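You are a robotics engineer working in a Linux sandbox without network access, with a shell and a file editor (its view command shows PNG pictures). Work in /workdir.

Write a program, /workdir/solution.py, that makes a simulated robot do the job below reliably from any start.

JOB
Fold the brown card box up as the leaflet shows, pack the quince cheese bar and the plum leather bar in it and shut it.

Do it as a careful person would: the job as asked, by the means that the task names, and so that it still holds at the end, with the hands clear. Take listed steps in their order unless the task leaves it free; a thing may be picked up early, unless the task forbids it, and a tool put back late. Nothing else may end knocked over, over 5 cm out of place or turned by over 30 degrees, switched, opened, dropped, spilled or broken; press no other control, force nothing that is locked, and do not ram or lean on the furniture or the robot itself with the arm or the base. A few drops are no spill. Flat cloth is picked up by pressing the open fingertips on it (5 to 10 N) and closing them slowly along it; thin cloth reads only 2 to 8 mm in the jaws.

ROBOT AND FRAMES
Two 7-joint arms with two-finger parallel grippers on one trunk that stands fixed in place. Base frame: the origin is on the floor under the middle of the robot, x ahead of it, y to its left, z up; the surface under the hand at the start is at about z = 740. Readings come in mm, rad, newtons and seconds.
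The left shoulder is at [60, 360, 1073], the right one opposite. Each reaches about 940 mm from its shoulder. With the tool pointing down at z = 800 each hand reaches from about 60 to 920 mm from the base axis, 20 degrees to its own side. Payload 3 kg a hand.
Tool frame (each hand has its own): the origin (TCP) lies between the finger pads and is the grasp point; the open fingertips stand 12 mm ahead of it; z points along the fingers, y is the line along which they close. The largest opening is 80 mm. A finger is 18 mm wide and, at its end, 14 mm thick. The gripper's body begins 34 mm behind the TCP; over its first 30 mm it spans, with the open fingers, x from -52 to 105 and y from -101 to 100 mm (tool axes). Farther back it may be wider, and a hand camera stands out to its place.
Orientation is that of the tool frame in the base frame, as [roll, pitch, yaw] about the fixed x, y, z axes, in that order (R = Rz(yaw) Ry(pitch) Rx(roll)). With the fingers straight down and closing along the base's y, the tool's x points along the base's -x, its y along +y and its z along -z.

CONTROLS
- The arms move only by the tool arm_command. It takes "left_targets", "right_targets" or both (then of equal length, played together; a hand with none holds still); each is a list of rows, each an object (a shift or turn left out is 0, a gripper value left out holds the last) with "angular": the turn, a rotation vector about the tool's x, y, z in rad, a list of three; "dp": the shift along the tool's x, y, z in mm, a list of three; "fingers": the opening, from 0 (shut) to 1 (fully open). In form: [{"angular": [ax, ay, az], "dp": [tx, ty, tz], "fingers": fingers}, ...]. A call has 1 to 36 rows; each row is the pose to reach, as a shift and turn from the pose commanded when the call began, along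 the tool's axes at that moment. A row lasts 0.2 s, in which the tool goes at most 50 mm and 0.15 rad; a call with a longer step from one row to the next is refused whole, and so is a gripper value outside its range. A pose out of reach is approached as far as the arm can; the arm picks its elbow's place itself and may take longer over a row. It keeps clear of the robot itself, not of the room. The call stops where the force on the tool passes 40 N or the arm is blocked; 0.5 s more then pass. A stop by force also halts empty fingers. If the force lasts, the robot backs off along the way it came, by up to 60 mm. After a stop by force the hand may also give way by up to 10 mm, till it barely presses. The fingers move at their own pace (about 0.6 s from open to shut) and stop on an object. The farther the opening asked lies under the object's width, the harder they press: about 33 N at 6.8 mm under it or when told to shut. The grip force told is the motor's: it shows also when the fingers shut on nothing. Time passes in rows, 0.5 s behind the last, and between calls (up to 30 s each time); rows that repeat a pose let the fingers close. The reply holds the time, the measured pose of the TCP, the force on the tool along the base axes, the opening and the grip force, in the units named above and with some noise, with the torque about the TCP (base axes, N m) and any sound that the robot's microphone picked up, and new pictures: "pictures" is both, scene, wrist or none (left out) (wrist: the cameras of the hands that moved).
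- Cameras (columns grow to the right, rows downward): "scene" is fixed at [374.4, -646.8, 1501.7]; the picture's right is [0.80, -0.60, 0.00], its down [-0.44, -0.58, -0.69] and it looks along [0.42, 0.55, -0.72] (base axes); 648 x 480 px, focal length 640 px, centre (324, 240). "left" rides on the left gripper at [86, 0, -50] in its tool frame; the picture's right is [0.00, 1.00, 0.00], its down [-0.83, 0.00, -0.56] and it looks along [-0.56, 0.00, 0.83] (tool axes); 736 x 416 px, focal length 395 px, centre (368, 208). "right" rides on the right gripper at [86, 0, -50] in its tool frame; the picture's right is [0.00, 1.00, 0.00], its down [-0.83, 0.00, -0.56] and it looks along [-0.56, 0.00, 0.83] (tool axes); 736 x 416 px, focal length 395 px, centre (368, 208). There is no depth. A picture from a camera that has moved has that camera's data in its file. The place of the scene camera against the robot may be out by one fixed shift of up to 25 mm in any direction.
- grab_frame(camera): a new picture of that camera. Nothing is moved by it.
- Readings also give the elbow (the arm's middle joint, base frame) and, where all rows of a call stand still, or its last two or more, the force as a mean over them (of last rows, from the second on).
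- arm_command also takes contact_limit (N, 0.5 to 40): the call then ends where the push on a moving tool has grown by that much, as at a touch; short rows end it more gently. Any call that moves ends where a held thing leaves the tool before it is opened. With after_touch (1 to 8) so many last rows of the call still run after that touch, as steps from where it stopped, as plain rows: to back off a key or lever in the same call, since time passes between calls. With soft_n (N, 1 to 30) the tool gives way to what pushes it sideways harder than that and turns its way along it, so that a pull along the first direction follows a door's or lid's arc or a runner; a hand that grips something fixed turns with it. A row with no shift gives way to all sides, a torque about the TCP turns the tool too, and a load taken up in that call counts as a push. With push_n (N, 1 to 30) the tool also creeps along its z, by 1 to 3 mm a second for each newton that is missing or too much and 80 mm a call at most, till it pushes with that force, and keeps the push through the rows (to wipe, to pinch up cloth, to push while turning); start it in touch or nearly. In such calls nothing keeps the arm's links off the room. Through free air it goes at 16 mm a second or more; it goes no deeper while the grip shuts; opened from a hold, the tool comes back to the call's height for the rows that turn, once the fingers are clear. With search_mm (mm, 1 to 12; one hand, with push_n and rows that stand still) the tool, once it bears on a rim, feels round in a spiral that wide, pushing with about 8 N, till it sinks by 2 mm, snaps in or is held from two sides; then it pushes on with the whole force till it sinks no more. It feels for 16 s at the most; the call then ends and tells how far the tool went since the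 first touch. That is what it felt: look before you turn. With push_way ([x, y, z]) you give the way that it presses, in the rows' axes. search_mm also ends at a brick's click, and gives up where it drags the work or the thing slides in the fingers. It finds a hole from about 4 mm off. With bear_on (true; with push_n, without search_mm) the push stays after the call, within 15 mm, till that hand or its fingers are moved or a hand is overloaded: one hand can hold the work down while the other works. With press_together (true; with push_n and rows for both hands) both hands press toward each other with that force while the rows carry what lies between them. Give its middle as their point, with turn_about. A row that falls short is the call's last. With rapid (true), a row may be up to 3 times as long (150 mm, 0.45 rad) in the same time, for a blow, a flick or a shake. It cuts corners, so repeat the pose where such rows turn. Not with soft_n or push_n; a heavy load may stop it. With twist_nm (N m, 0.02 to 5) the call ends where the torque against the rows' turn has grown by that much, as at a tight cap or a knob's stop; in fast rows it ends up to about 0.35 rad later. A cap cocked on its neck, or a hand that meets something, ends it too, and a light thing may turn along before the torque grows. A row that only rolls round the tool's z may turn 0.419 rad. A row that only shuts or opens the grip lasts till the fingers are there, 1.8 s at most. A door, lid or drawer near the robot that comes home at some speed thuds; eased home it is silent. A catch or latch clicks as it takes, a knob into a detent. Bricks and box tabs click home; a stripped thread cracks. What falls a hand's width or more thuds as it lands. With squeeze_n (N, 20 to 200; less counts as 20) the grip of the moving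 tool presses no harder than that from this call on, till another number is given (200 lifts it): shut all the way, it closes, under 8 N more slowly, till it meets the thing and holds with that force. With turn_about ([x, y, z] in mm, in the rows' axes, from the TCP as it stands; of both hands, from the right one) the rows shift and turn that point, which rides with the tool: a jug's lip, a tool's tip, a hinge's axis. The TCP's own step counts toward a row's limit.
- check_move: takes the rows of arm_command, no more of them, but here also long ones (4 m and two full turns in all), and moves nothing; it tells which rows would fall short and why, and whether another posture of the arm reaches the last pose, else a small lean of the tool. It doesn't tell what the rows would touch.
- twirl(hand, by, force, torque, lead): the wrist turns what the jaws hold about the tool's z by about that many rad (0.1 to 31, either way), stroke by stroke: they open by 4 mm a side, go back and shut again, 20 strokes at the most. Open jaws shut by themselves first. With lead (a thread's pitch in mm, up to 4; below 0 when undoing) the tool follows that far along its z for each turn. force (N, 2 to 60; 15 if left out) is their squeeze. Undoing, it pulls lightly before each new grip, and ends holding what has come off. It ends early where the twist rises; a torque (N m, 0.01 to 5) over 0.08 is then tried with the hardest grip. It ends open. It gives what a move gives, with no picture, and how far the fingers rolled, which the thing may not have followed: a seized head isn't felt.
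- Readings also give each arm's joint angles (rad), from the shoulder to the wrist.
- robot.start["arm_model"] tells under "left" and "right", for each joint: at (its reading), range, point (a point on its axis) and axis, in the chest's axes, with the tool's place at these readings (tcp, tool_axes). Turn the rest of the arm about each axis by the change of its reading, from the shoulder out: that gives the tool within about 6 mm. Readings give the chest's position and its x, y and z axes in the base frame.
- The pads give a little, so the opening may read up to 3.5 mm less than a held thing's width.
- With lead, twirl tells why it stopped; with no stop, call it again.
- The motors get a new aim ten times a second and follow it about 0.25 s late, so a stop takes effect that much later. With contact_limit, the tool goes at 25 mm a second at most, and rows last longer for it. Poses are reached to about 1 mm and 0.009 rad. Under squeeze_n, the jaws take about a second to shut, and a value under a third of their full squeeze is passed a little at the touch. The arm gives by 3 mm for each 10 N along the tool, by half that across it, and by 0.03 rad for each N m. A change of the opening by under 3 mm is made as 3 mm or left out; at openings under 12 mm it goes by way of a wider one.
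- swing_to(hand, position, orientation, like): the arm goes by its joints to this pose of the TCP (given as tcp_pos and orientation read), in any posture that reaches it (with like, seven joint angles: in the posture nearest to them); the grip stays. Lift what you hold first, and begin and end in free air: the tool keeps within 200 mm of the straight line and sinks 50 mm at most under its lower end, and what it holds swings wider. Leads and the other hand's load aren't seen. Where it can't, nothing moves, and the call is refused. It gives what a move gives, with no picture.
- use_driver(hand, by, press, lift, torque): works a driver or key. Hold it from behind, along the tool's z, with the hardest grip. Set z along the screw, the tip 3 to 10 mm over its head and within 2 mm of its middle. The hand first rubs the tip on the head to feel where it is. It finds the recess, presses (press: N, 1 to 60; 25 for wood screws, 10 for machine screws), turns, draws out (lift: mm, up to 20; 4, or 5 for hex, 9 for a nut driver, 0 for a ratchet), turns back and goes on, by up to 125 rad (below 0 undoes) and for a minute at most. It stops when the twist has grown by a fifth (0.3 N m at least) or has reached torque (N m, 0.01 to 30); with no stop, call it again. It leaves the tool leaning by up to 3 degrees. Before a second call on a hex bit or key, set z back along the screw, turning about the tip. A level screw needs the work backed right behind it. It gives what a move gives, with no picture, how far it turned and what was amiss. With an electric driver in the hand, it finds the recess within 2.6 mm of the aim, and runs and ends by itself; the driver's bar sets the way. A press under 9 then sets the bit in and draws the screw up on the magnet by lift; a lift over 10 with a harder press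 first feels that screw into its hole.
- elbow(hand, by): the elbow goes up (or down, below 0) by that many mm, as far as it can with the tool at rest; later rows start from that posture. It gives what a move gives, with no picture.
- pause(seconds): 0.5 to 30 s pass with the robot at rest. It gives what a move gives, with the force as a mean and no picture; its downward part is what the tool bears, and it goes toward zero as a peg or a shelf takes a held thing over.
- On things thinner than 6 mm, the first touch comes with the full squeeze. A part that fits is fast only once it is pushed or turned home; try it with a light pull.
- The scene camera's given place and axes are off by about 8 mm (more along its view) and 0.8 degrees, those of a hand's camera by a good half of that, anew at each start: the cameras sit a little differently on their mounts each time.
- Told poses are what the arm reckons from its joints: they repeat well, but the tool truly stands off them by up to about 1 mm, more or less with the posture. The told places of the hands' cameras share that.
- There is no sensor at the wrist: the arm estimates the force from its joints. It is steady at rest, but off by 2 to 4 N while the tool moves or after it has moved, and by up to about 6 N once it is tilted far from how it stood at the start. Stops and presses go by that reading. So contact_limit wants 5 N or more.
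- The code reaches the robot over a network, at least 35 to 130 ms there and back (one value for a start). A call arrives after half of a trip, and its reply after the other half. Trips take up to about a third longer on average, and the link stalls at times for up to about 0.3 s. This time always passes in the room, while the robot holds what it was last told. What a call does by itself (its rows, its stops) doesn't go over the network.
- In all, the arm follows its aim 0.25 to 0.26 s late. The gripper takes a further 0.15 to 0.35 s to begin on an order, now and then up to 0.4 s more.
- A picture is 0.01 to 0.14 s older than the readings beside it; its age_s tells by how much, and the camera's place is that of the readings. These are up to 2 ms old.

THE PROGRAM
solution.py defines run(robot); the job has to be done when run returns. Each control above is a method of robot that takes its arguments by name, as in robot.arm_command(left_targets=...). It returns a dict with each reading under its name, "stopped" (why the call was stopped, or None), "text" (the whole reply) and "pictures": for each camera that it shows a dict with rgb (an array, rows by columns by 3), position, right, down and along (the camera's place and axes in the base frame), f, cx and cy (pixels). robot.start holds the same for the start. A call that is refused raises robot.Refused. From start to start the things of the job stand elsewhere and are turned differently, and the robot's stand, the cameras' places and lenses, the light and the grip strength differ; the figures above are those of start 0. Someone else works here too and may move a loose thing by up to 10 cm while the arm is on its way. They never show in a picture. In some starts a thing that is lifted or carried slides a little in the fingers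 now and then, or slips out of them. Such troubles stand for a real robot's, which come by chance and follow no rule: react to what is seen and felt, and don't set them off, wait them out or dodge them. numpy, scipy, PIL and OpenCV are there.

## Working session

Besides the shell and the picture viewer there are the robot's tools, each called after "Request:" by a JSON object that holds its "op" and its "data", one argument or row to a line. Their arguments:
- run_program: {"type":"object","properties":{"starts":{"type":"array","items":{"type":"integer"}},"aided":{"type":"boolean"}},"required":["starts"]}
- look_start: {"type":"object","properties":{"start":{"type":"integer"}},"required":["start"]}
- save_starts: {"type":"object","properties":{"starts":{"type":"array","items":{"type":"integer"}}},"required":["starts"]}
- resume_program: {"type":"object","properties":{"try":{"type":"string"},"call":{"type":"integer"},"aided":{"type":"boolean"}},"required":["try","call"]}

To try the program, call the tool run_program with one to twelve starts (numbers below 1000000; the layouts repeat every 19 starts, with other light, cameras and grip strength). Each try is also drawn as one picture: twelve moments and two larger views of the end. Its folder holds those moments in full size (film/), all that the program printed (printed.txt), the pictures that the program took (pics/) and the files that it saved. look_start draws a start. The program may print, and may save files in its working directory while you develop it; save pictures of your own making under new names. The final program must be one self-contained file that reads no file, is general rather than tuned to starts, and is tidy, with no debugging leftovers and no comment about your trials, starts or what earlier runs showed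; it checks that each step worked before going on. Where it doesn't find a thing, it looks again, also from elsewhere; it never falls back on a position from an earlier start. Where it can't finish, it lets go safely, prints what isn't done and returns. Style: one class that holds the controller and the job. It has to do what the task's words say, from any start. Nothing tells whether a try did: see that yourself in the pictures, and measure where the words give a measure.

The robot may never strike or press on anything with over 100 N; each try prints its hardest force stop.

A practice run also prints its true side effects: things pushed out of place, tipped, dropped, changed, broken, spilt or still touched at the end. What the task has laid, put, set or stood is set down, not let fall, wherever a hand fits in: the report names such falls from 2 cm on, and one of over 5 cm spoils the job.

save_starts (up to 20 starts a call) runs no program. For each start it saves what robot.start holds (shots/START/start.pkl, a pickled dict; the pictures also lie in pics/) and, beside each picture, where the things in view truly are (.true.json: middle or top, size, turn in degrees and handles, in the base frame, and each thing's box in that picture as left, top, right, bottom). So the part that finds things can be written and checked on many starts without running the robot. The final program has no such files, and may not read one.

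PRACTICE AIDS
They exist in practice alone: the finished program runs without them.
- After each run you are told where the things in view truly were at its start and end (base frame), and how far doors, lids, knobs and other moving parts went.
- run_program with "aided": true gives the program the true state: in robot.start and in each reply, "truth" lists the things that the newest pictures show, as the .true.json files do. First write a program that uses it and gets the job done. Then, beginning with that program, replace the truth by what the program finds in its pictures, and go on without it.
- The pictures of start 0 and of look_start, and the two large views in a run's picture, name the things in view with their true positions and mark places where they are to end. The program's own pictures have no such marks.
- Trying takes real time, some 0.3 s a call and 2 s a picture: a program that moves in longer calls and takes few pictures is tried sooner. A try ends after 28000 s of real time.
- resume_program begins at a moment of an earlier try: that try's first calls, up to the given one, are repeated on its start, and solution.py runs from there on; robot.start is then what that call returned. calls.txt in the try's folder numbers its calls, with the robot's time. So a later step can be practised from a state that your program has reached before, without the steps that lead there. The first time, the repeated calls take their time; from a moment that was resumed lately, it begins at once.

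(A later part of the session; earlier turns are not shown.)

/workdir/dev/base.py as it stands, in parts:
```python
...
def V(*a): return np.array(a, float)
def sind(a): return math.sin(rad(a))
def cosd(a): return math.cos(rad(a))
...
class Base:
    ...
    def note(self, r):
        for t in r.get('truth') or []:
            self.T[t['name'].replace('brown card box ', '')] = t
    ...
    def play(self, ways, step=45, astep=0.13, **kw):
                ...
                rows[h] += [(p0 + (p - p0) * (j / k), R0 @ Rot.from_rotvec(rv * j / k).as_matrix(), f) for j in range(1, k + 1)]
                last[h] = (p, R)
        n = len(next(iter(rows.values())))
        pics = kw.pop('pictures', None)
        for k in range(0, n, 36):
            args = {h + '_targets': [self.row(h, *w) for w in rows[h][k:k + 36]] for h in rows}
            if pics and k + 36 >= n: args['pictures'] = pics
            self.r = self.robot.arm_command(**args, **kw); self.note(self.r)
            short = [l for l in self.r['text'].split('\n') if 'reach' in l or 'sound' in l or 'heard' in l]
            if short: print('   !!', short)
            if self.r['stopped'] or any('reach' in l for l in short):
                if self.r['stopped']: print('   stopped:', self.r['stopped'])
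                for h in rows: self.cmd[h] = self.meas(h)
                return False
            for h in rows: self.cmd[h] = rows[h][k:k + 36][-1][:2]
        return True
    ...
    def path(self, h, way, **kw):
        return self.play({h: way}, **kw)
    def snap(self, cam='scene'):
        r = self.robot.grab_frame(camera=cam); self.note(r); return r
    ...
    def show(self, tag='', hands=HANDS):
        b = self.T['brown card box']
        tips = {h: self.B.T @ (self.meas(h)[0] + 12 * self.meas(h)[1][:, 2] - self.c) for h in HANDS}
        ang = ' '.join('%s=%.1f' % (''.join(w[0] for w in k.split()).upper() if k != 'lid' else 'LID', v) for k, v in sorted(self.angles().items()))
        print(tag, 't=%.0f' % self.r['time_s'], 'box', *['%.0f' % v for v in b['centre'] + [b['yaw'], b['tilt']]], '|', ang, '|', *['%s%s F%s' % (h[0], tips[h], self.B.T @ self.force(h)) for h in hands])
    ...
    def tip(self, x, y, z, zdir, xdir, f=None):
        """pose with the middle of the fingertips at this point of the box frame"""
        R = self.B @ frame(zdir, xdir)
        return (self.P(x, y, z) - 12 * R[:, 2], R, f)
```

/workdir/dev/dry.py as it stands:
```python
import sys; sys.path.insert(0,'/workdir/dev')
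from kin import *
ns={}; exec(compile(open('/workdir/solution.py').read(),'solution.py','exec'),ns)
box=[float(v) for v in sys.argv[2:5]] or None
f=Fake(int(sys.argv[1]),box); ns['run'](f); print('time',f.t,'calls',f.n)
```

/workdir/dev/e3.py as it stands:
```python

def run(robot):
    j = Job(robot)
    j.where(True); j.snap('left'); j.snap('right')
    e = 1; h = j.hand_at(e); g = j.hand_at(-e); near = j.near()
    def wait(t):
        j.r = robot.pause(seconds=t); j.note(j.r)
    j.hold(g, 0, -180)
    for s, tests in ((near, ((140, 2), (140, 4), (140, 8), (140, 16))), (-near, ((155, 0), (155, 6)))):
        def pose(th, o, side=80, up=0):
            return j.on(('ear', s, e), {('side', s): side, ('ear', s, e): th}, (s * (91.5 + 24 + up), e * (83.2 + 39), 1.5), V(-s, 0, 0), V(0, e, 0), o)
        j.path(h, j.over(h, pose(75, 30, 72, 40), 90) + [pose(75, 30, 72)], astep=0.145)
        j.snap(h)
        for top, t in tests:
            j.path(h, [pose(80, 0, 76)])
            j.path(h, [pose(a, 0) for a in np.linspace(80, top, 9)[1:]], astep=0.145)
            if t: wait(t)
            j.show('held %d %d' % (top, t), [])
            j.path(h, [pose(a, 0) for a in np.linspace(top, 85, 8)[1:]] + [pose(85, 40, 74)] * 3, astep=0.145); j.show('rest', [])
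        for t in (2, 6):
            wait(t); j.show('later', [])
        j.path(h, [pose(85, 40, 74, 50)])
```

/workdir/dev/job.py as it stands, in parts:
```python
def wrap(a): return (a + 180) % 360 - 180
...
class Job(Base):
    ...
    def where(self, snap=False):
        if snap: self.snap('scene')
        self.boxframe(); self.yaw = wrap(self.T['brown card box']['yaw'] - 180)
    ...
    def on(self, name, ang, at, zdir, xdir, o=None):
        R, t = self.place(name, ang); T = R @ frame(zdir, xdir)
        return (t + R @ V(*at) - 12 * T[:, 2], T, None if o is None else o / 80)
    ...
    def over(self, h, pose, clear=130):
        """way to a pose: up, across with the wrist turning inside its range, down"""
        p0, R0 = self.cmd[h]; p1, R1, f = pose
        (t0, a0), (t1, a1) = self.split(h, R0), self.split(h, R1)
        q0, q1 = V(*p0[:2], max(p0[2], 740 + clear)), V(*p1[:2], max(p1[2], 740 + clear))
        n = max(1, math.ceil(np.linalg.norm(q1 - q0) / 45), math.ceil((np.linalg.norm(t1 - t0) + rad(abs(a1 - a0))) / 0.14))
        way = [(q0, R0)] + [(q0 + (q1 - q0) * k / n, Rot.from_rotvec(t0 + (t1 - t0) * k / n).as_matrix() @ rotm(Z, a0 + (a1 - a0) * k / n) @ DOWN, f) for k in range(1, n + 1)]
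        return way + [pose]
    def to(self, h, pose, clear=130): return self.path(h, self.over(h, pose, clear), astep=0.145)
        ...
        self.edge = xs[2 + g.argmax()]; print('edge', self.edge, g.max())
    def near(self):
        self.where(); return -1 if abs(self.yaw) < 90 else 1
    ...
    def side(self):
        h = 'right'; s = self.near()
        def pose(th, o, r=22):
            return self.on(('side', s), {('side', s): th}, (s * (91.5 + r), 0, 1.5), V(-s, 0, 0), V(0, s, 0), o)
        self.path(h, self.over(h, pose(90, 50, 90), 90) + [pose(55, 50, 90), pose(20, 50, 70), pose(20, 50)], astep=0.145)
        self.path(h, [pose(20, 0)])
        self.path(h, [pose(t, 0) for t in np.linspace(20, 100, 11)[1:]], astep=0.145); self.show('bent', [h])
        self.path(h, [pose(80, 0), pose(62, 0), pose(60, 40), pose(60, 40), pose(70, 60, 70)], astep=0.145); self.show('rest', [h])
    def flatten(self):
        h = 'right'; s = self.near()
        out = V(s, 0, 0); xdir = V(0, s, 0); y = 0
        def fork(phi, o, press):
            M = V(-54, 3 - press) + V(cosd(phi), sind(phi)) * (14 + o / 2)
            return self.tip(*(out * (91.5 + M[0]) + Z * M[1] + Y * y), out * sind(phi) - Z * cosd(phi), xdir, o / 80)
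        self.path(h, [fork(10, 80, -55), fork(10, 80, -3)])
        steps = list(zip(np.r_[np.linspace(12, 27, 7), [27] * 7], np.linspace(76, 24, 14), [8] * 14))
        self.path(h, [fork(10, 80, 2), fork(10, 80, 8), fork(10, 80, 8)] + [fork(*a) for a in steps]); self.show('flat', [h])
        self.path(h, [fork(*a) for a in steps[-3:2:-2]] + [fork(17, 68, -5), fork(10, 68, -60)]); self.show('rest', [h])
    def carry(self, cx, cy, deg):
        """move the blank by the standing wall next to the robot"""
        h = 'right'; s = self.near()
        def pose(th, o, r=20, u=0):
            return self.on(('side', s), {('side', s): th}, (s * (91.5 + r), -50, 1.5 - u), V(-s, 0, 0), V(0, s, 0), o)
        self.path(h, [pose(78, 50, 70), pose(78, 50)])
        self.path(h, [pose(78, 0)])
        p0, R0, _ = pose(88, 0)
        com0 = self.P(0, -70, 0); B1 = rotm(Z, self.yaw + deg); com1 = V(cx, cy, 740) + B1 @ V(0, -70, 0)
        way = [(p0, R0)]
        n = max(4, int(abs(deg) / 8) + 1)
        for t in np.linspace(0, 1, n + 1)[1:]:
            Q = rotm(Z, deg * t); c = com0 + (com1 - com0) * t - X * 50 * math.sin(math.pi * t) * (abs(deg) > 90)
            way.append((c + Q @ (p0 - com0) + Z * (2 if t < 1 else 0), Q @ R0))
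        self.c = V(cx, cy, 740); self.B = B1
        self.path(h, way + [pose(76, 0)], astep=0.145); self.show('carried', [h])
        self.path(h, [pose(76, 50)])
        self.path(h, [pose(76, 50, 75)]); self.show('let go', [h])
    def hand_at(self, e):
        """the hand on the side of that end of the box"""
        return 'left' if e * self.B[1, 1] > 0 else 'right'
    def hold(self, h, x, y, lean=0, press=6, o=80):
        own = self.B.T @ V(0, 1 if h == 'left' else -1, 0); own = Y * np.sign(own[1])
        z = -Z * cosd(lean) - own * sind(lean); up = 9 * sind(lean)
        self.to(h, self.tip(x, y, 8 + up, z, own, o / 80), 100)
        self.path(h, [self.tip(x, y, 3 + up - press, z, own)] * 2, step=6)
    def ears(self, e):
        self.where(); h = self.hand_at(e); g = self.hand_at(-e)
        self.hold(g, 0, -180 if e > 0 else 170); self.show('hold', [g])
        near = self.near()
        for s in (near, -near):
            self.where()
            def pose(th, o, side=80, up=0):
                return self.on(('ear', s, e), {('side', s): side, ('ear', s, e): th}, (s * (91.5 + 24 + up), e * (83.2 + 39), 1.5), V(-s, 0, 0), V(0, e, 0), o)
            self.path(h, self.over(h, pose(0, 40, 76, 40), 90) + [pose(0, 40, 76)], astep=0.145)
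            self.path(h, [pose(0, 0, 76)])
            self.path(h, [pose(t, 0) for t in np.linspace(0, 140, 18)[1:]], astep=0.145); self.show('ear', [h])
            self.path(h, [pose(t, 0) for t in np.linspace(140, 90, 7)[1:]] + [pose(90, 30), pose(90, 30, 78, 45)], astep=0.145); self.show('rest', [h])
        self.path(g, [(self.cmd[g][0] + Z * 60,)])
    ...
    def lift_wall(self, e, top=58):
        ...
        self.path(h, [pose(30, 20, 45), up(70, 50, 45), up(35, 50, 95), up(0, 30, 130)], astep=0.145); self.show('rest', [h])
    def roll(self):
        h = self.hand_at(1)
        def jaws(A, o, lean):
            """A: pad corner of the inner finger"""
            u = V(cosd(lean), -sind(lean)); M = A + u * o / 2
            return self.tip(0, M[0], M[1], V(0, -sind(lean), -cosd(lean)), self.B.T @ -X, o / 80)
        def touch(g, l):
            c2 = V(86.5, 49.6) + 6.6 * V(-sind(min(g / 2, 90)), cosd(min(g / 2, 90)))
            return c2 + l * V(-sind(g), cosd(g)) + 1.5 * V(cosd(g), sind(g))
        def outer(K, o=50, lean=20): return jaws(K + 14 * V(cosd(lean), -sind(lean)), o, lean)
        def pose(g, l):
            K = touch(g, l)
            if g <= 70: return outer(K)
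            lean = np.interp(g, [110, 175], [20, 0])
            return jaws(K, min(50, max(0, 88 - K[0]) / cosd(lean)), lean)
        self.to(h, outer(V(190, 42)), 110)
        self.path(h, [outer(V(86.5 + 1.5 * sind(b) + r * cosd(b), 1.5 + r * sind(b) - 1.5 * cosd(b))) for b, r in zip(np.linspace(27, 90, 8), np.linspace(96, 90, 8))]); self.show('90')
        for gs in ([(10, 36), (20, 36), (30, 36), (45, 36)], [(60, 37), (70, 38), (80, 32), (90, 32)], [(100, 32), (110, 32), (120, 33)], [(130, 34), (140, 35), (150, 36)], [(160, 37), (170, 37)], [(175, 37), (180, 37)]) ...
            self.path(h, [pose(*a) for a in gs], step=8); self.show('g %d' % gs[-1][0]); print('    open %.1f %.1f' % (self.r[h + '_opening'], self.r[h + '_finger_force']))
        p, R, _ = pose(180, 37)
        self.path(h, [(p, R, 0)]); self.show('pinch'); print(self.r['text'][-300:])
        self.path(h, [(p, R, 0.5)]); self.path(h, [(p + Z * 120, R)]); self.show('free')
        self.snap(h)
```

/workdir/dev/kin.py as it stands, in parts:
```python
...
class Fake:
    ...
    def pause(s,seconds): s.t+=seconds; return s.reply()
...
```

```bash
cd /workdir && python3 - <<'E'
s=open('dev/job.py').read()
s=s.replace("""+ [fork(*a) for a in steps]); self.show('flat', [h])
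""","""+ [fork(*a) for a in steps]); self.wait(6); self.show('flat', [h])
""")
s=s.replace("    def near(self):","""    def wait(self, t):
        self.r = self.robot.pause(seconds=t); self.note(self.r)
    def near(self):""")
s=s.replace("[pose(78, 50, 70), pose(78, 50)]","[pose(83, 50, 70), pose(83, 50)]").replace("[pose(78, 0)]","[pose(83, 0)]")
s=s.replace("pose(76, 0)], astep","pose(83, 0)], astep").replace("[pose(76, 50)]","[pose(83, 50)]").replace("[pose(76, 50, 75)]","[pose(83, 50, 75)]")
s=s.replace("def pose(th, o, side=80, up=0)","def pose(th, o, side=83, up=0)").replace("pose(0, 40, 76, 40), 90) + [pose(0, 40, 76)]","pose(0, 40, 82, 40), 90) + [pose(0, 40, 82)]").replace("[pose(0, 0, 76)]","[pose(0, 0, 82)]").replace("pose(90, 30, 78, 45)","pose(90, 30, 82, 45)")
s=s.replace("""            self.path(h, [pose(*a) for a in gs], step=8); self.show('g %d' % gs[-1][0]); print('    open %.1f %.1f' % (self.r[h + '_opening'], self.r[h + '_finger_force']))
""","""            ok = self.path(h, [pose(*a) for a in gs], step=8); self.show('g %d o %.0f' % (gs[-1][0], self.r[h + '_opening']), [h])
            if not ok: self.snap(h); return
""")
s=s.replace("self.show('pinch'); print(self.r['text'][-300:])","self.show('pinch', [h])")
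open('dev/job.py','w').write(s)
open('dev/e3.py','w').write('''
def run(robot):
    j = Job(robot)
    j.where(True); j.snap('right')
    j.edge = 523.5
    j.flatten()
    j.where(); j.carry(j.edge + 95, -170, -180 - j.yaw)
    j.side()
    j.flatten()
    j.where(); j.carry(j.edge - 25 + 92.7, -50, -wrap(j.yaw - 180))
    j.snap('scene')
    j.ears(-1)
    j.ears(1)
    j.where(True); j.snap('left'); j.snap('right')
    j.hold('left', 0, -180)
    j.lift_wall(1)
    j.where()
    j.roll()
''')
b=open('dev/base.py').read()
b=b.replace("if 'reach' in l or 'sound' in l or 'heard' in l]","if 'reach' in l or 'sound' in l or 'heard' in l or 'click' in l]").replace("print('   stopped:', self.r['stopped'])","print('   stopped:', self.r['stopped'][:90])")
open('dev/base.py','w').write(b)
E
cat dev/base.py dev/job.py dev/e3.py > solution.py; python3 dev/dry.py 14 624 -155 1 | grep -E "Error"
```

```text
(no output)
```

Request:
{"op": "resume_program", "data": {
  "try": "018_start14",
  "call": 15,
  "aided": true
}}

```text
start 14: the program ran to its end; ended at 191 s after 64 calls; force stops 1, the hardest at 46 N; side effects: sk box inner is still touched; sk box lid is still touched; picture: runs/024_start14/film.png
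truly, at the start (base frame, mm): brown card box middle [729.0, -227.0, 741.0], turned -179.0 degrees; quince cheese bar middle [818.0, 205.0, 750.0], turned -9.0 degrees; brown card box inside top [729.0, -229.0, 743.0], turned -179.0 degrees; plum leather bar middle [890.0, 91.0, 750.0], turned -19.0 degrees; brown card box right side middle [613.0, -229.0, 741.0], turned to 0.0 degrees (shut 90.0, open 0.0); brown card box right back ear middle [615.0, -339.0, 741.0], turned to 0.0 degrees (shut 90.0, open 0.0); brown card box right front ear middle [612.0, -116.0, 741.0], turned to -0.0 degrees (shut 90.0, open 0.0); brown card box back wall middle [730.0, -338.0, 741.0], turned to -0.0 degrees (shut 90.0, open 0.0); brown card box right lid wing middle [626.0, -448.0, 741.0], turned to 0.0 degrees (shut 90.0, open 0.0); brown card box front wall middle [727.0, -116.0, 741.0], turned to -0.0 degrees (shut 90.0, open 0.0); brown card box wall top middle [727.0, -89.0, 741.0], turned to -0.0 degrees (shut 90.0, open 0.0); brown card box inner wall middle [726.0, -62.0, 741.0], turned to 0.0 degrees (shut 90.0, open 0.0); brown card box lid middle [732.0, -443.0, 741.0], turned to 0.0 degrees (shut 90.0, open 0.0); brown card box left side middle [844.0, -225.0, 741.0], turned to 0.0 degrees (shut 90.0, open 0.0); brown card box left back ear middle [846.0, -336.0, 741.0], turned to 0.0 degrees (shut 90.0, open 0.0); brown card box left front ear middle [843.0, -113.0, 741.0], turned to -0.0 degrees (shut 90.0, open 0.0)
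truly, at the end (base frame, mm): brown card box middle [598.0, -45.0, 741.0], turned 1.0 degrees; quince cheese bar middle [818.0, 205.0, 750.0], turned -9.0 degrees; plum leather bar middle [890.0, 91.0, 750.0], turned -19.0 degrees; brown card box wall top middle [599.0, -124.0, 791.0], turned to 53.9 degrees (shut 90.0, open 0.0); brown card box inner wall middle [599.0, -99.0, 801.0], turned to 11.2 degrees (shut 90.0, open 0.0); brown card box front wall middle [599.0, -130.0, 766.0], turned to 95.5 degrees (shut 90.0, open 0.0); brown card box lid middle [595.0, 171.0, 741.0], turned to -0.0 degrees (shut 90.0, open 0.0); brown card box back wall middle [596.0, 65.0, 741.0], turned to -0.0 degrees (shut 90.0, open 0.0); brown card box left front ear middle [526.0, -116.0, 771.0], turned to 118.3 degrees (shut 90.0, open 0.0); brown card box right front ear middle [671.0, -114.0, 771.0], turned to 118.0 degrees (shut 90.0, open 0.0); brown card box right back ear middle [669.0, 47.0, 771.0], turned to 70.9 degrees (shut 90.0, open 0.0); brown card box right lid wing middle [701.0, 175.0, 742.0], turned to 0.3 degrees (shut 90.0, open 0.0); brown card box left back ear middle [524.0, 45.0, 771.0], turned to 71.5 degrees (shut 90.0, open 0.0); brown card box left lid wing middle [490.0, 173.0, 742.0], turned to 0.1 degrees (shut 90.0, open 0.0); brown card box left side middle [500.0, -47.0, 765.0], turned to 75.7 degrees (shut 90.0, open 0.0); brown card box right side middle [695.0, -44.0, 765.0], turned to 75.9 degrees (shut 90.0, open 0.0)
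truly, parts that move: brown card box right side turns from 90 (shut) to 0 (open) degrees: 0 at the start, 0 to 137.6 on the way, 75.9 at the end; brown card box right back ear turns from 90 (shut) to 0 (open) degrees: 0 at the start, -6.4 to 139.8 on the way, 70.9 at the end; brown card box right front ear turns from 90 (shut) to 0 (open) degrees: -0 at the start, -6.4 to 140.4 on the way, 118 at the end; brown card box back wall turns from 90 (shut) to 0 (open) degrees: -0 at the start, -0.1 to 0.3 on the way, -0 at the end; brown card box right lid wing turns from 90 (shut) to 0 (open) degrees: 0 at the start, 0 to 0.3 on the way, 0.3 at the end; brown card box front wall turns from 90 (shut) to 0 (open) degrees: -0 at the start, -0 to 96.8 on the way, 95.5 at the end; brown card box wall top turns from 90 (shut) to 0 (open) degrees: -0 at the start, -0.1 to 53.9 on the way, 53.9 at the end; brown card box inner wall turns from 90 (shut) to 0 (open) degrees: 0 at the start, 0 to 13.8 on the way, 11.2 at the end
] F[ 6.8  2.7 20. ]
rest t=92 box 628 -171 742 0 0 | LS=80.8 RS=80.1 | r[84.4  0.6 70.7] F[-0.3  2.  -0.8]
carried t=97 box 593 -50 742 0 0 | LS=82.4 RS=80.0 | r[ 92.8 -49.8  21.2] F[-1.7  1.5  1.1]
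let go t=100 box 592 -50 742 0 0 | LS=80.8 RS=80.0 | r[100.3 -49.7  75.6] F[-2.5  1.5 -1.5]
hold t=103 box 592 -50 742 0 0 | LS=80.8 RS=80.0 | r[ -1.5 170.    3.1] F[ 3.6  1.7 12.2]
ear t=111 box 592 -49 742 0 0 | LS=82.9 RS=80.0 | l[ 69.6 -53.6  28.5] F[ 1.   2.  -1.5]
rest t=115 box 592 -49 742 0 0 | LS=79.5 RS=80.0 | l[ 62.9 -83.5  74.6] F[ 2.   1.3 -2.7]
ear t=125 box 592 -49 742 0 0 | LS=79.5 RBE=139.8 RS=82.9 | l[-69.3 -53.5  28.1] F[ 1.9  1.3 -0.5]
rest t=129 box 593 -49 742 0 0 | LS=79.5 RBE=71.1 RS=79.0 | l[-62.4 -83.5  75.7] F[ 1.7  1.7 -2.4]
hold t=135 box 593 -49 742 0 0 | LS=79.5 RBE=71.1 RS=79.0 | l[  -0.7 -179.4    3. ] F[ 5.4 -1.5  9.2]
ear t=142 box 594 -49 742 0 0 | LFE=140.2 LS=82.8 RBE=71.1 RS=79.0 | r[69.  54.3 28.3] F[-0.7  4.4  0.2]
rest t=146 box 594 -49 742 0 0 | LFE=71.3 LS=79.9 RBE=71.1 RS=79.0 | r[62.2 83.5 75.2] F[-2.2  1.1  0. ]
ear t=156 box 595 -50 742 0 0 | LFE=71.2 LS=79.9 RBE=71.1 RFE=140.4 RS=83.4 | r[-70.2  53.7  28.9] F[ 0.7  2.5 -1.3]
rest t=160 box 595 -50 742 0 0 | LFE=71.2 LS=79.9 RBE=71.1 RFE=71.3 RS=79.3 | r[-62.6  83.1  76.2] F[-0.2  1.   0.3]
at t=170 box 595 -50 742 0 0 | LBE=71.6 LFE=71.2 LS=79.9 RBE=71.1 RFE=71.3 RS=79.3 | r[ 77.8 121.4   1.6] F[-2.9  0.5  0.8]
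[0.74, 0.848, -0.033, 2.456, -2.417, 1.681, 1.696]
up t=173 box 595 -50 742 0 0 | FW=57.1 LBE=71.6 LFE=82.3 LS=74.8 RBE=71.1 RFE=71.3 RS=79.3 | r[ 77.8 105.7  31.3] F[-3.1  4.1 -1.2]
2.3
rest t=179 box 595 -50 742 0 0 | FW=24.9 LBE=71.6 LFE=71.2 LS=74.8 RBE=71.1 RFE=71.3 RS=79.3 | r[122.3 125.4 130.2] F[0.  1.8 1.4]
90 t=186 box 596 -49 742 0 0 | FW=82.9 IW=7.1 LBE=71.6 LFE=87.2 LS=74.8 RBE=71.0 RFE=87.1 RS=79.3 WT=8.1 | l[  -1.1 -180.5    3. ] F[ 3.8 -0.3 12.2] r[ -0.2 125.2  78.8] F[-2.1  3.1  0.8]
g 45 o 50 t=187 box 596 -49 741 0 0 | FW=95.0 IW=13.1 LBE=71.6 LFE=107.2 LS=74.8 RBE=71.0 RFE=106.9 RS=79.3 WT=16.4 | r[-0.8 96.8 72. ] F[-0.3  3.8  6.7]
g 90 o 41 t=190 box 596 -49 741 1 0 | FW=96.8 IW=13.8 LBE=71.6 LFE=120.6 LS=75.6 RBE=71.0 RFE=123.2 RS=79.3 WT=51.4 | r[-1.7 73.  53.3] F[ 2.4 11.4  9.3]
   stopped: stopped in row 3 (right hand): the force on the tool passed its limit at 46 N (the reading
g 120 o 52 t=191 box 598 -46 741 1 0 | FW=95.8 IW=11.3 LBE=71.5 LFE=118.9 LS=75.9 RBE=70.9 RFE=119.1 RS=79.3 WT=53.9 | r[-3.5 72.6 53.5] F[-0.3  3.7  5.2]
```

```bash
cd /workdir && cut -c1-170 runs/016_start14/printed.txt | tail -22; grep -n "def run" -A28 runs/016_start14/solution.py | cut -c1-200
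```

```text
free t=40 box 623 -114 742 -178 0 | LS=1.0 RS=50.8 | l[-84.3 537.1 247.9] F[-1.  -1.5 -2. ] r[-164.2  -58.2  100.5] F[ 2.1 -1.6  0.7]
hold t=45 box 623 -114 741 -178 0 | LS=1.0 RS=50.8 | l[25.3 64.7  5.5] F[-7.8  2.2 15.6] r[-164.4  -58.3  100.7] F[ 2.3 -2.   2.1]
to 115 t=48 box 627 -114 741 -177 0 | FW=0.6 LS=1.0 RS=102.7 | l[26.9 64.6  5.5] F[-1.9  2.  14.5] r[-92.8 -65.8  37.2] F[-3.  -3.   1.4]
   rest t=50 box 627 -114 741 -177 0 | FW=0.6 LS=1.0 RS=53.7 | r[-142.4  -64.9   30.2] F[ 1.5 -1.3 -0.3]
to 135 t=53 box 627 -114 741 -176 0 | FW=0.6 LS=1.0 RS=124.0 | l[27.  64.6  5.5] F[-1.3  1.5 14.3] r[-80.5 -64.8  33.2] F[-1.9 -0.3  7.1]
   rest t=55 box 627 -114 741 -176 0 | FW=0.6 LS=1.0 RS=63.5 | r[-141.7  -64.9   30.5] F[ 0.6 -2.6  1.4]
to 155 t=57 box 627 -114 741 -176 0 | LS=1.0 RBE=-8.4 RFE=-8.4 RS=139.1 | l[27.  64.6  5.5] F[-1.   1.3 14. ] r[-73.1 -64.5  25.7] F[-3.5 -1.4 11.6]
   rest t=60 box 627 -114 741 -176 0 | LS=1.0 RFE=-0.6 RS=71.6 | r[-142.   -65.3   30.5] F[ 5.  -0.9 -0.4]
to 170 t=62 box 627 -114 741 -176 0 | LS=1.0 RBE=-23.7 RFE=-23.8 RS=145.9 | l[27.  64.5  5.5] F[-0.3  1.1 13.7] r[-69.5 -64.8  20.5] F[-5.7 -0.5 22.7]
   rest t=65 box 627 -114 741 -176 0 | LS=1.0 RBE=-10.8 RFE=-10.8 RS=78.1 | r[-142.1  -64.9   30.8] F[ 3.2 -1.4 -0.3]
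to 180 t=68 box 627 -114 741 -176 0 | LS=1.0 RBE=-48.5 RFE=-48.6 RS=153.2 | l[27.1 64.6  5.5] F[-0.2  0.8 13.8] r[-67.6 -65.1  16.3] F[-3.2  0.1 25.3]
   rest t=71 box 627 -114 741 -176 0 | LS=1.0 RBE=-30.1 RFE=-27.9 RS=84.2 | r[-142.2  -65.    30.6] F[ 3.7 -0.6  1. ]
10s t=81 box 627 -114 741 -177 0 | LS=1.0 RBE=-30.1 RFE=-27.9 RS=84.2 | l[27.1 64.5  5.5] F[-1.1  1.6 14.3] r[-142.2  -65.1   30.5] F[ 3.6 -0.7  0.9]
147:def run(robot):
148-    j = Job(robot)
149-    j.snap('scene'); j.where()
150-    zr = V(0, sind(18), -cosd(18)); zl = V(0, -sind(18), -cosd(18))
151-    j.path('right', [j.tip(-100, -65, 90, -Z, -Y, 0.6), j.tip(-160, -65, 100, zr, -Y, 0)])
152-    j.where(); j.show('free')
153-    j.path('left', [j.tip(25, 150, 200, zl, Y, 0.8), j.tip(25, 65, 30, zl, Y), j.tip(25, 65, 10, zl, Y)])
154-    j.path('left', [j.tip(25, 65, -4, zl, Y)] * 2, step=6); j.show('hold')
155-    def at(th, r=36):
156-        if th < 90: return j.tip(-91.5 - 14 - 49 * cosd(th) - 2, -65, 30, zr, -Y, 0)
157-        c = V(-91.5, -65, 1.5) + r * V(-cosd(th), 0, sind(th)) + 1.5 * V(-sind(th), 0, -cosd(th))
158-        return j.tip(*(c - 14 * X + 2.8 * Z), zr, -Y, 0)
159-    j.path('right', [j.tip(-165, -65, 30, zr, -Y, 0), at(45)])
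160-    for top in (115, 135, 155, 170, 180):
161-        j.path('right', [at(t) for t in np.arange(45, top + 1, 15)] + [at(top)] * 2); j.show('to %d' % top)
162-        j.path('right', [at(t) for t in np.arange(top, 44, -15)] + [at(45)]); j.show('   rest', ['right'])
163-    j.r = robot.pause(seconds=10); j.note(j.r); j.show('10s')
164-    j.snap('scene')
```

```bash
cd /workdir && awk '$2>95 && $2<104' runs/024_start14/calls.txt; python3 - <<'E'
s=open('dev/job.py').read()
s=s.replace("(s * (91.5 + 24 + up), e * (83.2 + 39), 1.5)","(s * (91.5 + 28 + up), e * (83.2 + 42), 1.5)")
s=s.replace("""np.linspace(0, 140, 18)[1:]], astep=0.145); self.show('ear', [h])""","""np.linspace(0, 147, 19)[1:]], astep=0.145); self.wait(3); self.show('ear', [h])""")
s=s.replace("np.linspace(140, 90, 7)","np.linspace(147, 90, 8)")
s=s.replace("""    def roll(self):
        h = self.hand_at(1)
""","""    def pin(self):
        g = self.hand_at(-1)
        at = lambda z, o: self.tip(0, -87, z, -Z, -Y, o / 80)
        self.to(g, at(65, 80), 100)
        self.path(g, [at(52, 80), at(48, 76), at(45, 72)], step=4); self.show('pin', [g])
        self.path(g, [at(40, 70), at(36, 70), at(36, 70)], step=4); self.show('pin', [g]); self.snap(g)
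    def roll(self):
        h = self.hand_at(1)
""")
s=s.replace("""self.show('90')
""","""self.wait(3); self.show('90')
        self.path(h, [outer(V(165, 75))]); self.show('rest', [h])
        self.pin(); self.where()
        self.path(h, [outer(V(86.5 + 1.5 * sind(b) + 90 * cosd(b), 1.5 + 90 * sind(b) - 1.5 * cosd(b))) for b in np.linspace(45, 90, 6)]); self.show('90')
""")
open('dev/job.py','w').write(s)
open('dev/e3.py','w').write('''
def run(robot):
    j = Job(robot)
    j.where(True); j.snap('right')
    j.edge = 523.5
    j.ears(-1)
    j.ears(1)
    j.where(True); j.snap('left'); j.snap('right')
    j.hold('left', 0, -180)
    j.lift_wall(1)
    j.where()
    j.roll()
''')
E
cat dev/base.py dev/job.py dev/e3.py > solution.py; python3 dev/dry.py 14 592 -50 180 | grep -E "Error|fake"
```

```text
38 96.7 s arm_command
39 98.5 s arm_command
40 99.5 s arm_command
41 99.5 s grab_frame
42 101.9 s arm_command
43 103.1 s arm_command
   [fake call 38]  GAP 31 cam-hand row 5
   [fake call 39]  GAP 27 cam-hand row 2
   [fake call 40]  GAP 20 cam-hand row 2
   [fake call 41]  GAP 16 cam-hand row 1
   [fake call 42]  GAP 15 cam-hand row 0
   [fake call 43]  GAP 17 cam-hand row 0
   [fake call 44]  GAP 17 cam-hand row 0
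   [fake call 45]  GAP 17 cam-hand row 1
```

```bash
cd /workdir && sed -i 's|at = lambda z, o: self.tip(0, -87, z, -Z, -Y, o / 80)|at = lambda z, o: self.tip(0, -87, z, V(0, sind(17), -cosd(17)), -Y, o / 80)|' dev/job.py && cat dev/base.py dev/job.py dev/e3.py > solution.py; python3 dev/dry.py 14 592 -50 180 | grep -E "Error|fake"
```

```text
(no output)
```

Request:
{"op": "resume_program", "data": {
  "try": "024_start14",
  "call": 41,
  "aided": true
}}

```text
start 14: the program ran to its end; ended at 217 s after 57 calls; force stops 0; side effects: sk box right back ear is still touched; sk box left back ear is still touched; picture: runs/025_start14/film.png
truly, at the start (base frame, mm): brown card box middle [729.0, -227.0, 741.0], turned -179.0 degrees; quince cheese bar middle [818.0, 205.0, 750.0], turned -9.0 degrees; brown card box inside top [729.0, -229.0, 743.0], turned -179.0 degrees; plum leather bar middle [890.0, 91.0, 750.0], turned -19.0 degrees; brown card box right side middle [613.0, -229.0, 741.0], turned to 0.0 degrees (shut 90.0, open 0.0); brown card box right back ear middle [615.0, -339.0, 741.0], turned to 0.0 degrees (shut 90.0, open 0.0); brown card box right front ear middle [612.0, -116.0, 741.0], turned to -0.0 degrees (shut 90.0, open 0.0); brown card box back wall middle [730.0, -338.0, 741.0], turned to -0.0 degrees (shut 90.0, open 0.0); brown card box right lid wing middle [626.0, -448.0, 741.0], turned to 0.0 degrees (shut 90.0, open 0.0); brown card box front wall middle [727.0, -116.0, 741.0], turned to -0.0 degrees (shut 90.0, open 0.0); brown card box wall top middle [727.0, -89.0, 741.0], turned to -0.0 degrees (shut 90.0, open 0.0); brown card box inner wall middle [726.0, -62.0, 741.0], turned to 0.0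 degrees (shut 90.0, open 0.0); brown card box lid middle [732.0, -443.0, 741.0], turned to 0.0 degrees (shut 90.0, open 0.0); brown card box left side middle [844.0, -225.0, 741.0], turned to 0.0 degrees (shut 90.0, open 0.0); brown card box left back ear middle [846.0, -336.0, 741.0], turned to 0.0 degrees (shut 90.0, open 0.0); brown card box left front ear middle [843.0, -113.0, 741.0], turned to -0.0 degrees (shut 90.0, open 0.0)
truly, at the end (base frame, mm): brown card box middle [524.0, -59.0, 741.0], turned -22.0 degrees; quince cheese bar middle [818.0, 205.0, 750.0], turned -9.0 degrees; brown card box inside top [524.0, -57.0, 743.0], turned -22.0 degrees; plum leather bar middle [890.0, 91.0, 750.0], turned -19.0 degrees; brown card box back wall middle [566.0, 44.0, 741.0], turned to 0.0 degrees (shut 90.0, open 0.0); brown card box left back ear middle [496.0, 48.0, 767.0], turned to 79.0 degrees (shut 90.0, open 0.0); brown card box right back ear middle [621.0, -3.0, 769.0], turned to 78.1 degrees (shut 90.0, open 0.0); brown card box left front ear middle [431.0, -114.0, 767.0], turned to 83.3 degrees (shut 90.0, open 0.0); brown card box lid middle [606.0, 141.0, 742.0], turned to -0.0 degrees (shut 90.0, open 0.0); brown card box left side middle [438.0, -23.0, 766.0], turned to 86.3 degrees (shut 90.0, open 0.0); brown card box right side middle [611.0, -95.0, 765.0], turned to 82.2 degrees (shut 90.0, open 0.0); brown card box front wall middle [481.0, -161.0, 742.0], turned to 0.1 degrees (shut 90.0, open 0.0); brown card box wall top middle [471.0, -186.0, 742.0], turned to -0.0 degrees (shut 90.0, open 0.0); brown card box right front ear middle [569.0, -199.0, 765.0], turned to -0.6 degrees (shut 90.0, open 0.0); brown card box inner wall middle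 [461.0, -211.0, 742.0], turned to 0.1 degrees (shut 90.0, open 0.0); brown card box right lid wing middle [705.0, 104.0, 742.0], turned to 0.7 degrees (shut 90.0, open 0.0)
truly, parts that move: brown card box right side turns from 90 (shut) to 0 (open) degrees: 0 at the start, 0 to 137.6 on the way, 82.2 at the end; brown card box right back ear turns from 90 (shut) to 0 (open) degrees: 0 at the start, -6.4 to 146.6 on the way, 78.1 at the end; brown card box right front ear turns from 90 (shut) to 0 (open) degrees: -0 at the start, -6.4 to 0.1 on the way, -0.6 at the end; brown card box back wall turns from 90 (shut) to 0 (open) degrees: -0 at the start, -0.3 to -0 on the way, 0 at the end; brown card box right lid wing turns from 90 (shut) to 0 (open) degrees: 0 at the start, 0 to 0.7 on the way, 0.7 at the end; brown card box front wall turns from 90 (shut) to 0 (open) degrees: -0 at the start, -0 to 0.2 on the way, 0.1 at the end; brown card box wall top turns from 90 (shut) to 0 (open) degrees: -0 at the start, -0.1 to -0 on the way, -0 at the end; brown card box inner wall turns from 90 (shut) to 0 (open) degrees: 0 at the start, 0 to 0.1 on the way, 0.1 at the end
hed as far as the arm can: row 1 (row 1: the arm would meet the robot's body; short by 4.0 mm and 0.07 rad)"]
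   !! ["right hand out of reach, approached as far as the arm can: row 1 (row 1: the arm would meet the robot's body; short by 2.0 mm and 0.122 rad)"]
rest t=184 box 523 -57 742 -22 0 | LBE=83.5 LFE=83.3 LLW=1.0 LS=80.6 LF=1.3 RBE=83.0 RFE=-0.6 RLW=0.7 RS=80.1 | r[123.  122.3  14.4] F[-1.3  0.9 -0.5]
90 t=197 box 523 -57 742 -22 0 | LBE=83.5 LFE=83.3 LLW=1.0 LS=80.6 LF=1.3 RBE=82.9 RFE=-0.6 RLW=0.7 RS=80.1 | l[   0.2 -179.6    3. ] F[ 3.9  0.6 12.2] r[  0.2 124.1  78.3] F[-2.   1.9  0. ]
rest t=198 box 523 -58 742 -23 0 | LBE=83.5 LFE=83.3 LLW=1.0 LS=80.6 LF=1.3 RBE=82.9 RFE=-0.6 RLW=0.7 RS=80.1 | r[ -0.1 201.3  62.3] F[-0.2  1.2  0.1]
pin t=202 box 523 -58 741 -22 0 | LBE=83.3 LFE=83.3 LLW=1.0 LS=82.7 LF=1.3 RBE=82.6 RFE=-0.6 RLW=0.7 RS=80.1 | l[ -0.4 -86.4  47.8] F[3.3 1.8 4.5]
pin t=204 box 523 -58 742 -22 0 | LBE=81.6 LFE=83.3 LLW=1.0 LS=86.0 LF=1.3 RBE=80.6 RFE=-0.6 RLW=0.7 RS=80.7 | l[ -1.7 -87.4  44.9] F[ 6.3 -0.7 16.9]
90 t=205 box 523 -58 741 -22 0 | LBE=80.8 LFE=83.3 LLW=1.0 LS=86.2 LF=1.3 RBE=79.8 RFE=-0.6 RLW=0.7 RS=81.2 | l[ -1.4 -89.   44.6] F[ 4.5 -1.5 17. ] r[  0.2 124.2  78. ] F[-1.3  2.2  0.6]
g 45 o 50 t=207 box 523 -58 741 -22 0 | LBE=80.4 LFE=83.3 LLW=1.0 LS=86.3 LF=1.3 RBE=79.3 RFE=-0.6 RLW=0.7 RS=81.4 | r[ 0.1 95.2 69. ] F[-2.3 -0.7  0.5]
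g 90 o 39 t=209 box 523 -58 741 -22 0 | LBE=80.1 LFE=83.3 LLW=1.0 LS=86.3 LF=1.3 RBE=79.0 RFE=-0.6 RLW=0.7 RS=81.5 | r[ 0.5 68.5 49. ] F[-0.1  1.4  0.5]
g 120 o 39 t=210 box 523 -58 741 -22 0 | LBE=79.9 LFE=83.3 LLW=1.0 LS=86.3 LF=1.3 RBE=78.9 RFE=-0.6 RLW=0.7 RS=81.7 | r[ 0.3 68.9 32.2] F[-1.2  0.9  0.9]
g 150 o 27 t=211 box 524 -58 741 -22 0 | LBE=79.7 LFE=83.3 LLW=1.0 LS=86.3 LF=1.3 RBE=78.7 RFE=-0.6 RLW=0.7 RS=81.8 | r[-0.2 73.7 19.7] F[-1.4 -0.6  1.6]
g 170 o 16 t=212 box 524 -58 742 -22 0 | LBE=79.6 LFE=83.3 LLW=1.0 LS=86.3 LF=1.3 RBE=78.6 RFE=-0.6 RLW=0.7 RS=81.9 | r[-0.7 80.1 13.8] F[-1.9 -1.4  2.4]
g 180 o 10 t=213 box 524 -58 741 -22 0 | LBE=79.4 LFE=83.3 LLW=1.0 LS=86.3 LF=1.3 RBE=78.5 RFE=-0.6 RLW=0.7 RS=81.9 | r[-0.4 82.1 12.3] F[-1.   2.8  0.3]
pinch t=214 box 524 -59 741 -22 0 | LBE=79.3 LFE=83.3 LLW=1.0 LS=86.3 LF=1.3 RBE=78.3 RFE=-0.6 RLW=0.7 RS=82.0 | r[-0.1 82.1 12.6] F[-1.1  3.6  0. ]
free t=216 box 524 -59 741 -22 0 | LBE=79.1 LFE=83.3 LLW=1.0 LS=86.3 LF=1.3 RBE=78.1 RFE=-0.6 RLW=0.7 RS=82.2 | l[ -1.9 -89.8  44.3] F[ 3.3 -3.9 15.5] r[  0.5  82.4 133.3] F[-0.4  1.5 -1.4]
```

```bash
cd /workdir && cut -c1-230 runs/025_start14/printed.txt | head -22
```

```text
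hold t=103 box 593 -50 742 0 0 | LS=80.8 RS=80.0 | r[ -0.4 169.6   3. ] F[ 2.8  4.3 12.5]
ear t=116 box 593 -49 742 0 0 | LBE=147.0 LS=82.8 RS=80.0 | l[ 72.5 -48.3  32.3] F[-0.1  1.1 -2.1]
rest t=118 box 593 -49 742 0 0 | LBE=83.6 LS=81.0 RS=80.0 | l[ 60.7 -83.2  79.4] F[ 1.2  1.6 -2. ]
ear t=131 box 593 -49 741 0 0 | LBE=83.6 LS=80.9 RBE=146.5 RS=82.5 | l[-71.8 -47.9  32.2] F[3.  4.3 1.2]
rest t=135 box 594 -49 742 0 0 | LBE=83.6 LS=80.9 RBE=83.3 RS=80.7 | l[-59.4 -82.6  79.5] F[ 1.1  1.2 -2.8]
hold t=141 box 594 -49 742 0 0 | LBE=83.6 LS=80.9 RBE=83.3 RS=80.7 | l[  -0.3 -179.3    3. ] F[ 4.3  0.2 10.2]
ear t=152 box 594 -49 742 0 0 | LBE=83.6 LFE=147.2 LS=83.3 RBE=83.3 RS=80.7 | r[72.5 47.7 32.8] F[-2.6 -0.3 -0.4]
rest t=155 box 594 -49 742 0 0 | LBE=83.6 LFE=83.6 LS=81.2 RBE=83.3 RS=80.7 | r[61.1 83.7 79.7] F[-0.1  0.7  3.1]
ear t=168 box 522 -58 742 -23 0 | LBE=83.5 LFE=83.6 LLW=1.0 LS=80.7 LF=1.3 RBE=83.0 RFE=-0.6 RLW=0.7 RS=80.1 | r[-71.8  48.2  32. ] F[-1.   2.6  1.6]
rest t=171 box 522 -58 742 -23 0 | LBE=83.5 LFE=83.6 LLW=1.0 LS=80.7 LF=1.3 RBE=83.0 RFE=-0.6 RLW=0.7 RS=80.1 | r[-59.2  83.2  79.3] F[-0.1  1.7  1.7]
   !! ["right hand out of reach, approached as far as the arm can: row 24 (row 24: the arm would meet the robot's body; short by 4.0 mm and 0.035 rad)"]
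at t=180 box 523 -57 742 -22 0 | LBE=83.5 LFE=83.3 LLW=1.0 LS=80.6 LF=1.3 RBE=83.0 RFE=-0.6 RLW=0.7 RS=80.1 | r[127.6 122.9  12.7] F[-0.6  0.9  0.7]
[0.82, 0.745, 0.353, 2.482, -1.669, 1.646, 1.595]
   !! ["right hand out of reach, approached as far as the arm can: row 1 (row 1: the arm would meet the robot's body; short by 24.0 mm and 0.087 rad)"]
   !! ["right hand out of reach, approached as far as the arm can: row 1 (row 1: the arm would meet the robot's body; short by 24.0 mm and 0.105 rad)"]
up t=182 box 523 -57 742 -22 0 | LBE=83.5 LFE=83.3 LLW=1.0 LS=80.6 LF=1.3 RBE=83.0 RFE=-0.6 RLW=0.7 RS=80.1 | r[126.2 122.7  12.9] F[-1.   0.3  1.2]
0.0
   !! ["right hand out of reach, approached as far as the arm can: row 1 (row 1: the arm would meet the robot's body; short by 4.0 mm and 0.07 rad)"]
   !! ["right hand out of reach, approached as far as the arm can: row 1 (row 1: the arm would meet the robot's body; short by 2.0 mm and 0.122 rad)"]
rest t=184 box 523 -57 742 -22 0 | LBE=83.5 LFE=83.3 LLW=1.0 LS=80.6 LF=1.3 RBE=83.0 RFE=-0.6 RLW=0.7 RS=80.1 | r[123.  122.3  14.4] F[-1.3  0.9 -0.5]
90 t=197 box 523 -57 742 -22 0 | LBE=83.5 LFE=83.3 LLW=1.0 LS=80.6 LF=1.3 RBE=82.9 RFE=-0.6 RLW=0.7 RS=80.1 | l[   0.2 -179.6    3. ] F[ 3.9  0.6 12.2] r[  0.2 124.1  78.3] F[-2.   1.9  0. ]
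rest t=198 box 523 -58 742 -23 0 | LBE=83.5 LFE=83.3 LLW=1.0 LS=80.6 LF=1.3 RBE=82.9 RFE=-0.6 RLW=0.7 RS=80.1 | r[ -0.1 201.3  62.3] F[-0.2  1.2  0.1]
```

View /workdir/runs/025_start14/film.png

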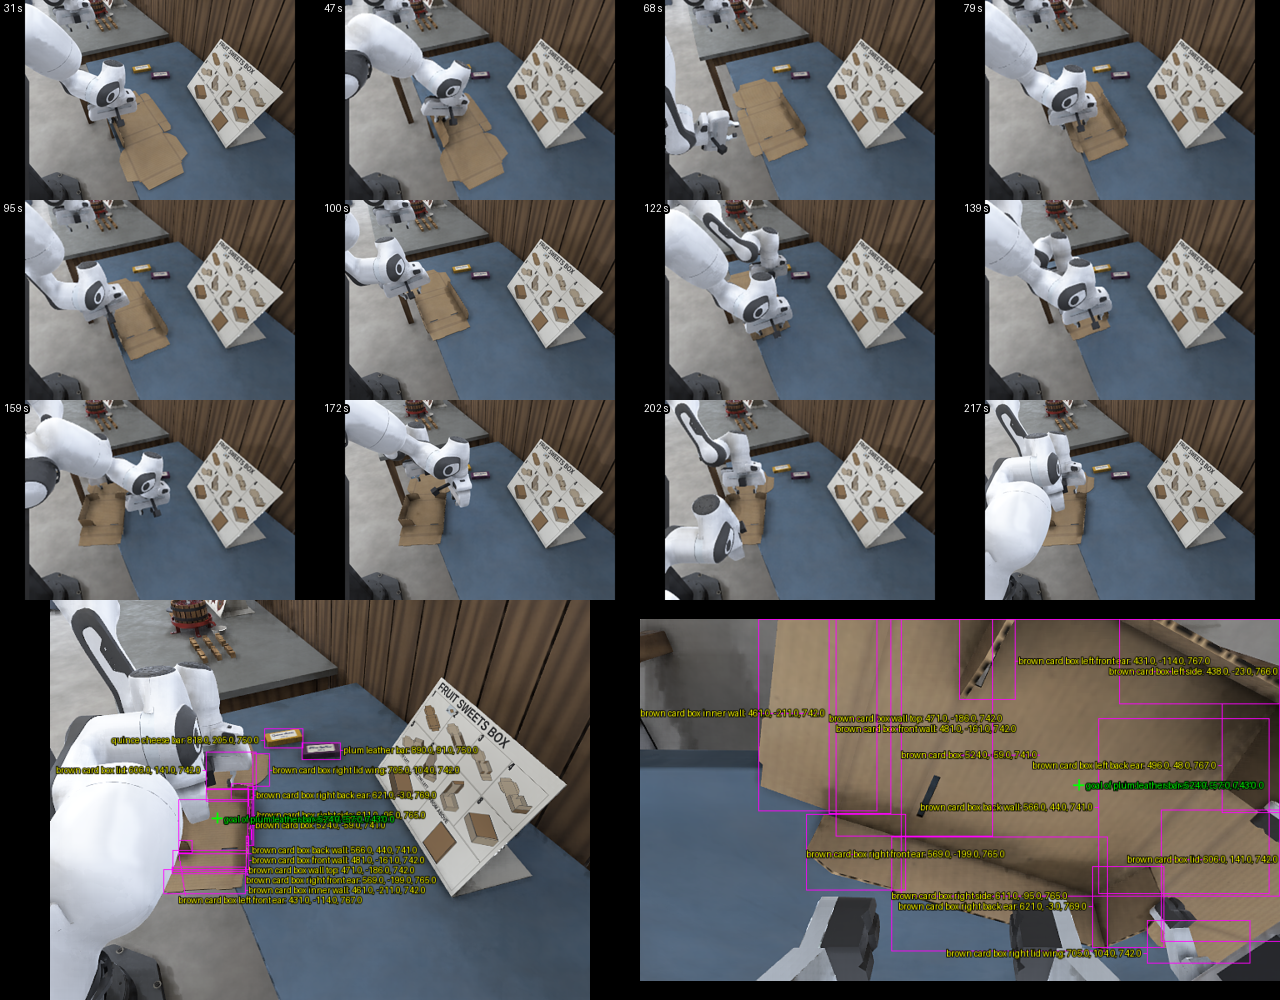

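```bash
cd /workdir && awk '$2>148 && $2<169' runs/025_start14/calls.txt; cat > dev/e3.py <<'E'

def run(robot):
    j = Job(robot)
    j.where(True); j.snap('right'); j.show('start')
    e = 1; h = 'right'; s = -j.near()
    def pose(th, o, side=83, up=0):
        return j.on(('ear', s, e), {('side', s): side, ('ear', s, e): th}, (s * (91.5 + 28 + up), e * (83.2 + 42), 1.5), V(-s, 0, 0), V(0, e, 0), o)
    way = j.over(h, pose(0, 40, 82, 40), 90) + [pose(0, 40, 82)]
    for k in range(0, len(way), 2):
        j.path(h, way[k:k + 2], astep=0.145); j.show('k%d' % k, [h])
    j.snap('scene')
E
cat dev/base.py dev/job.py dev/e3.py > solution.py
```

```text
62 151.6 s pause
63 154.7 s arm_command
64 158.7 s arm_command
65 159.8 s arm_command
66 164.0 s arm_command
67 167.6 s pause
```

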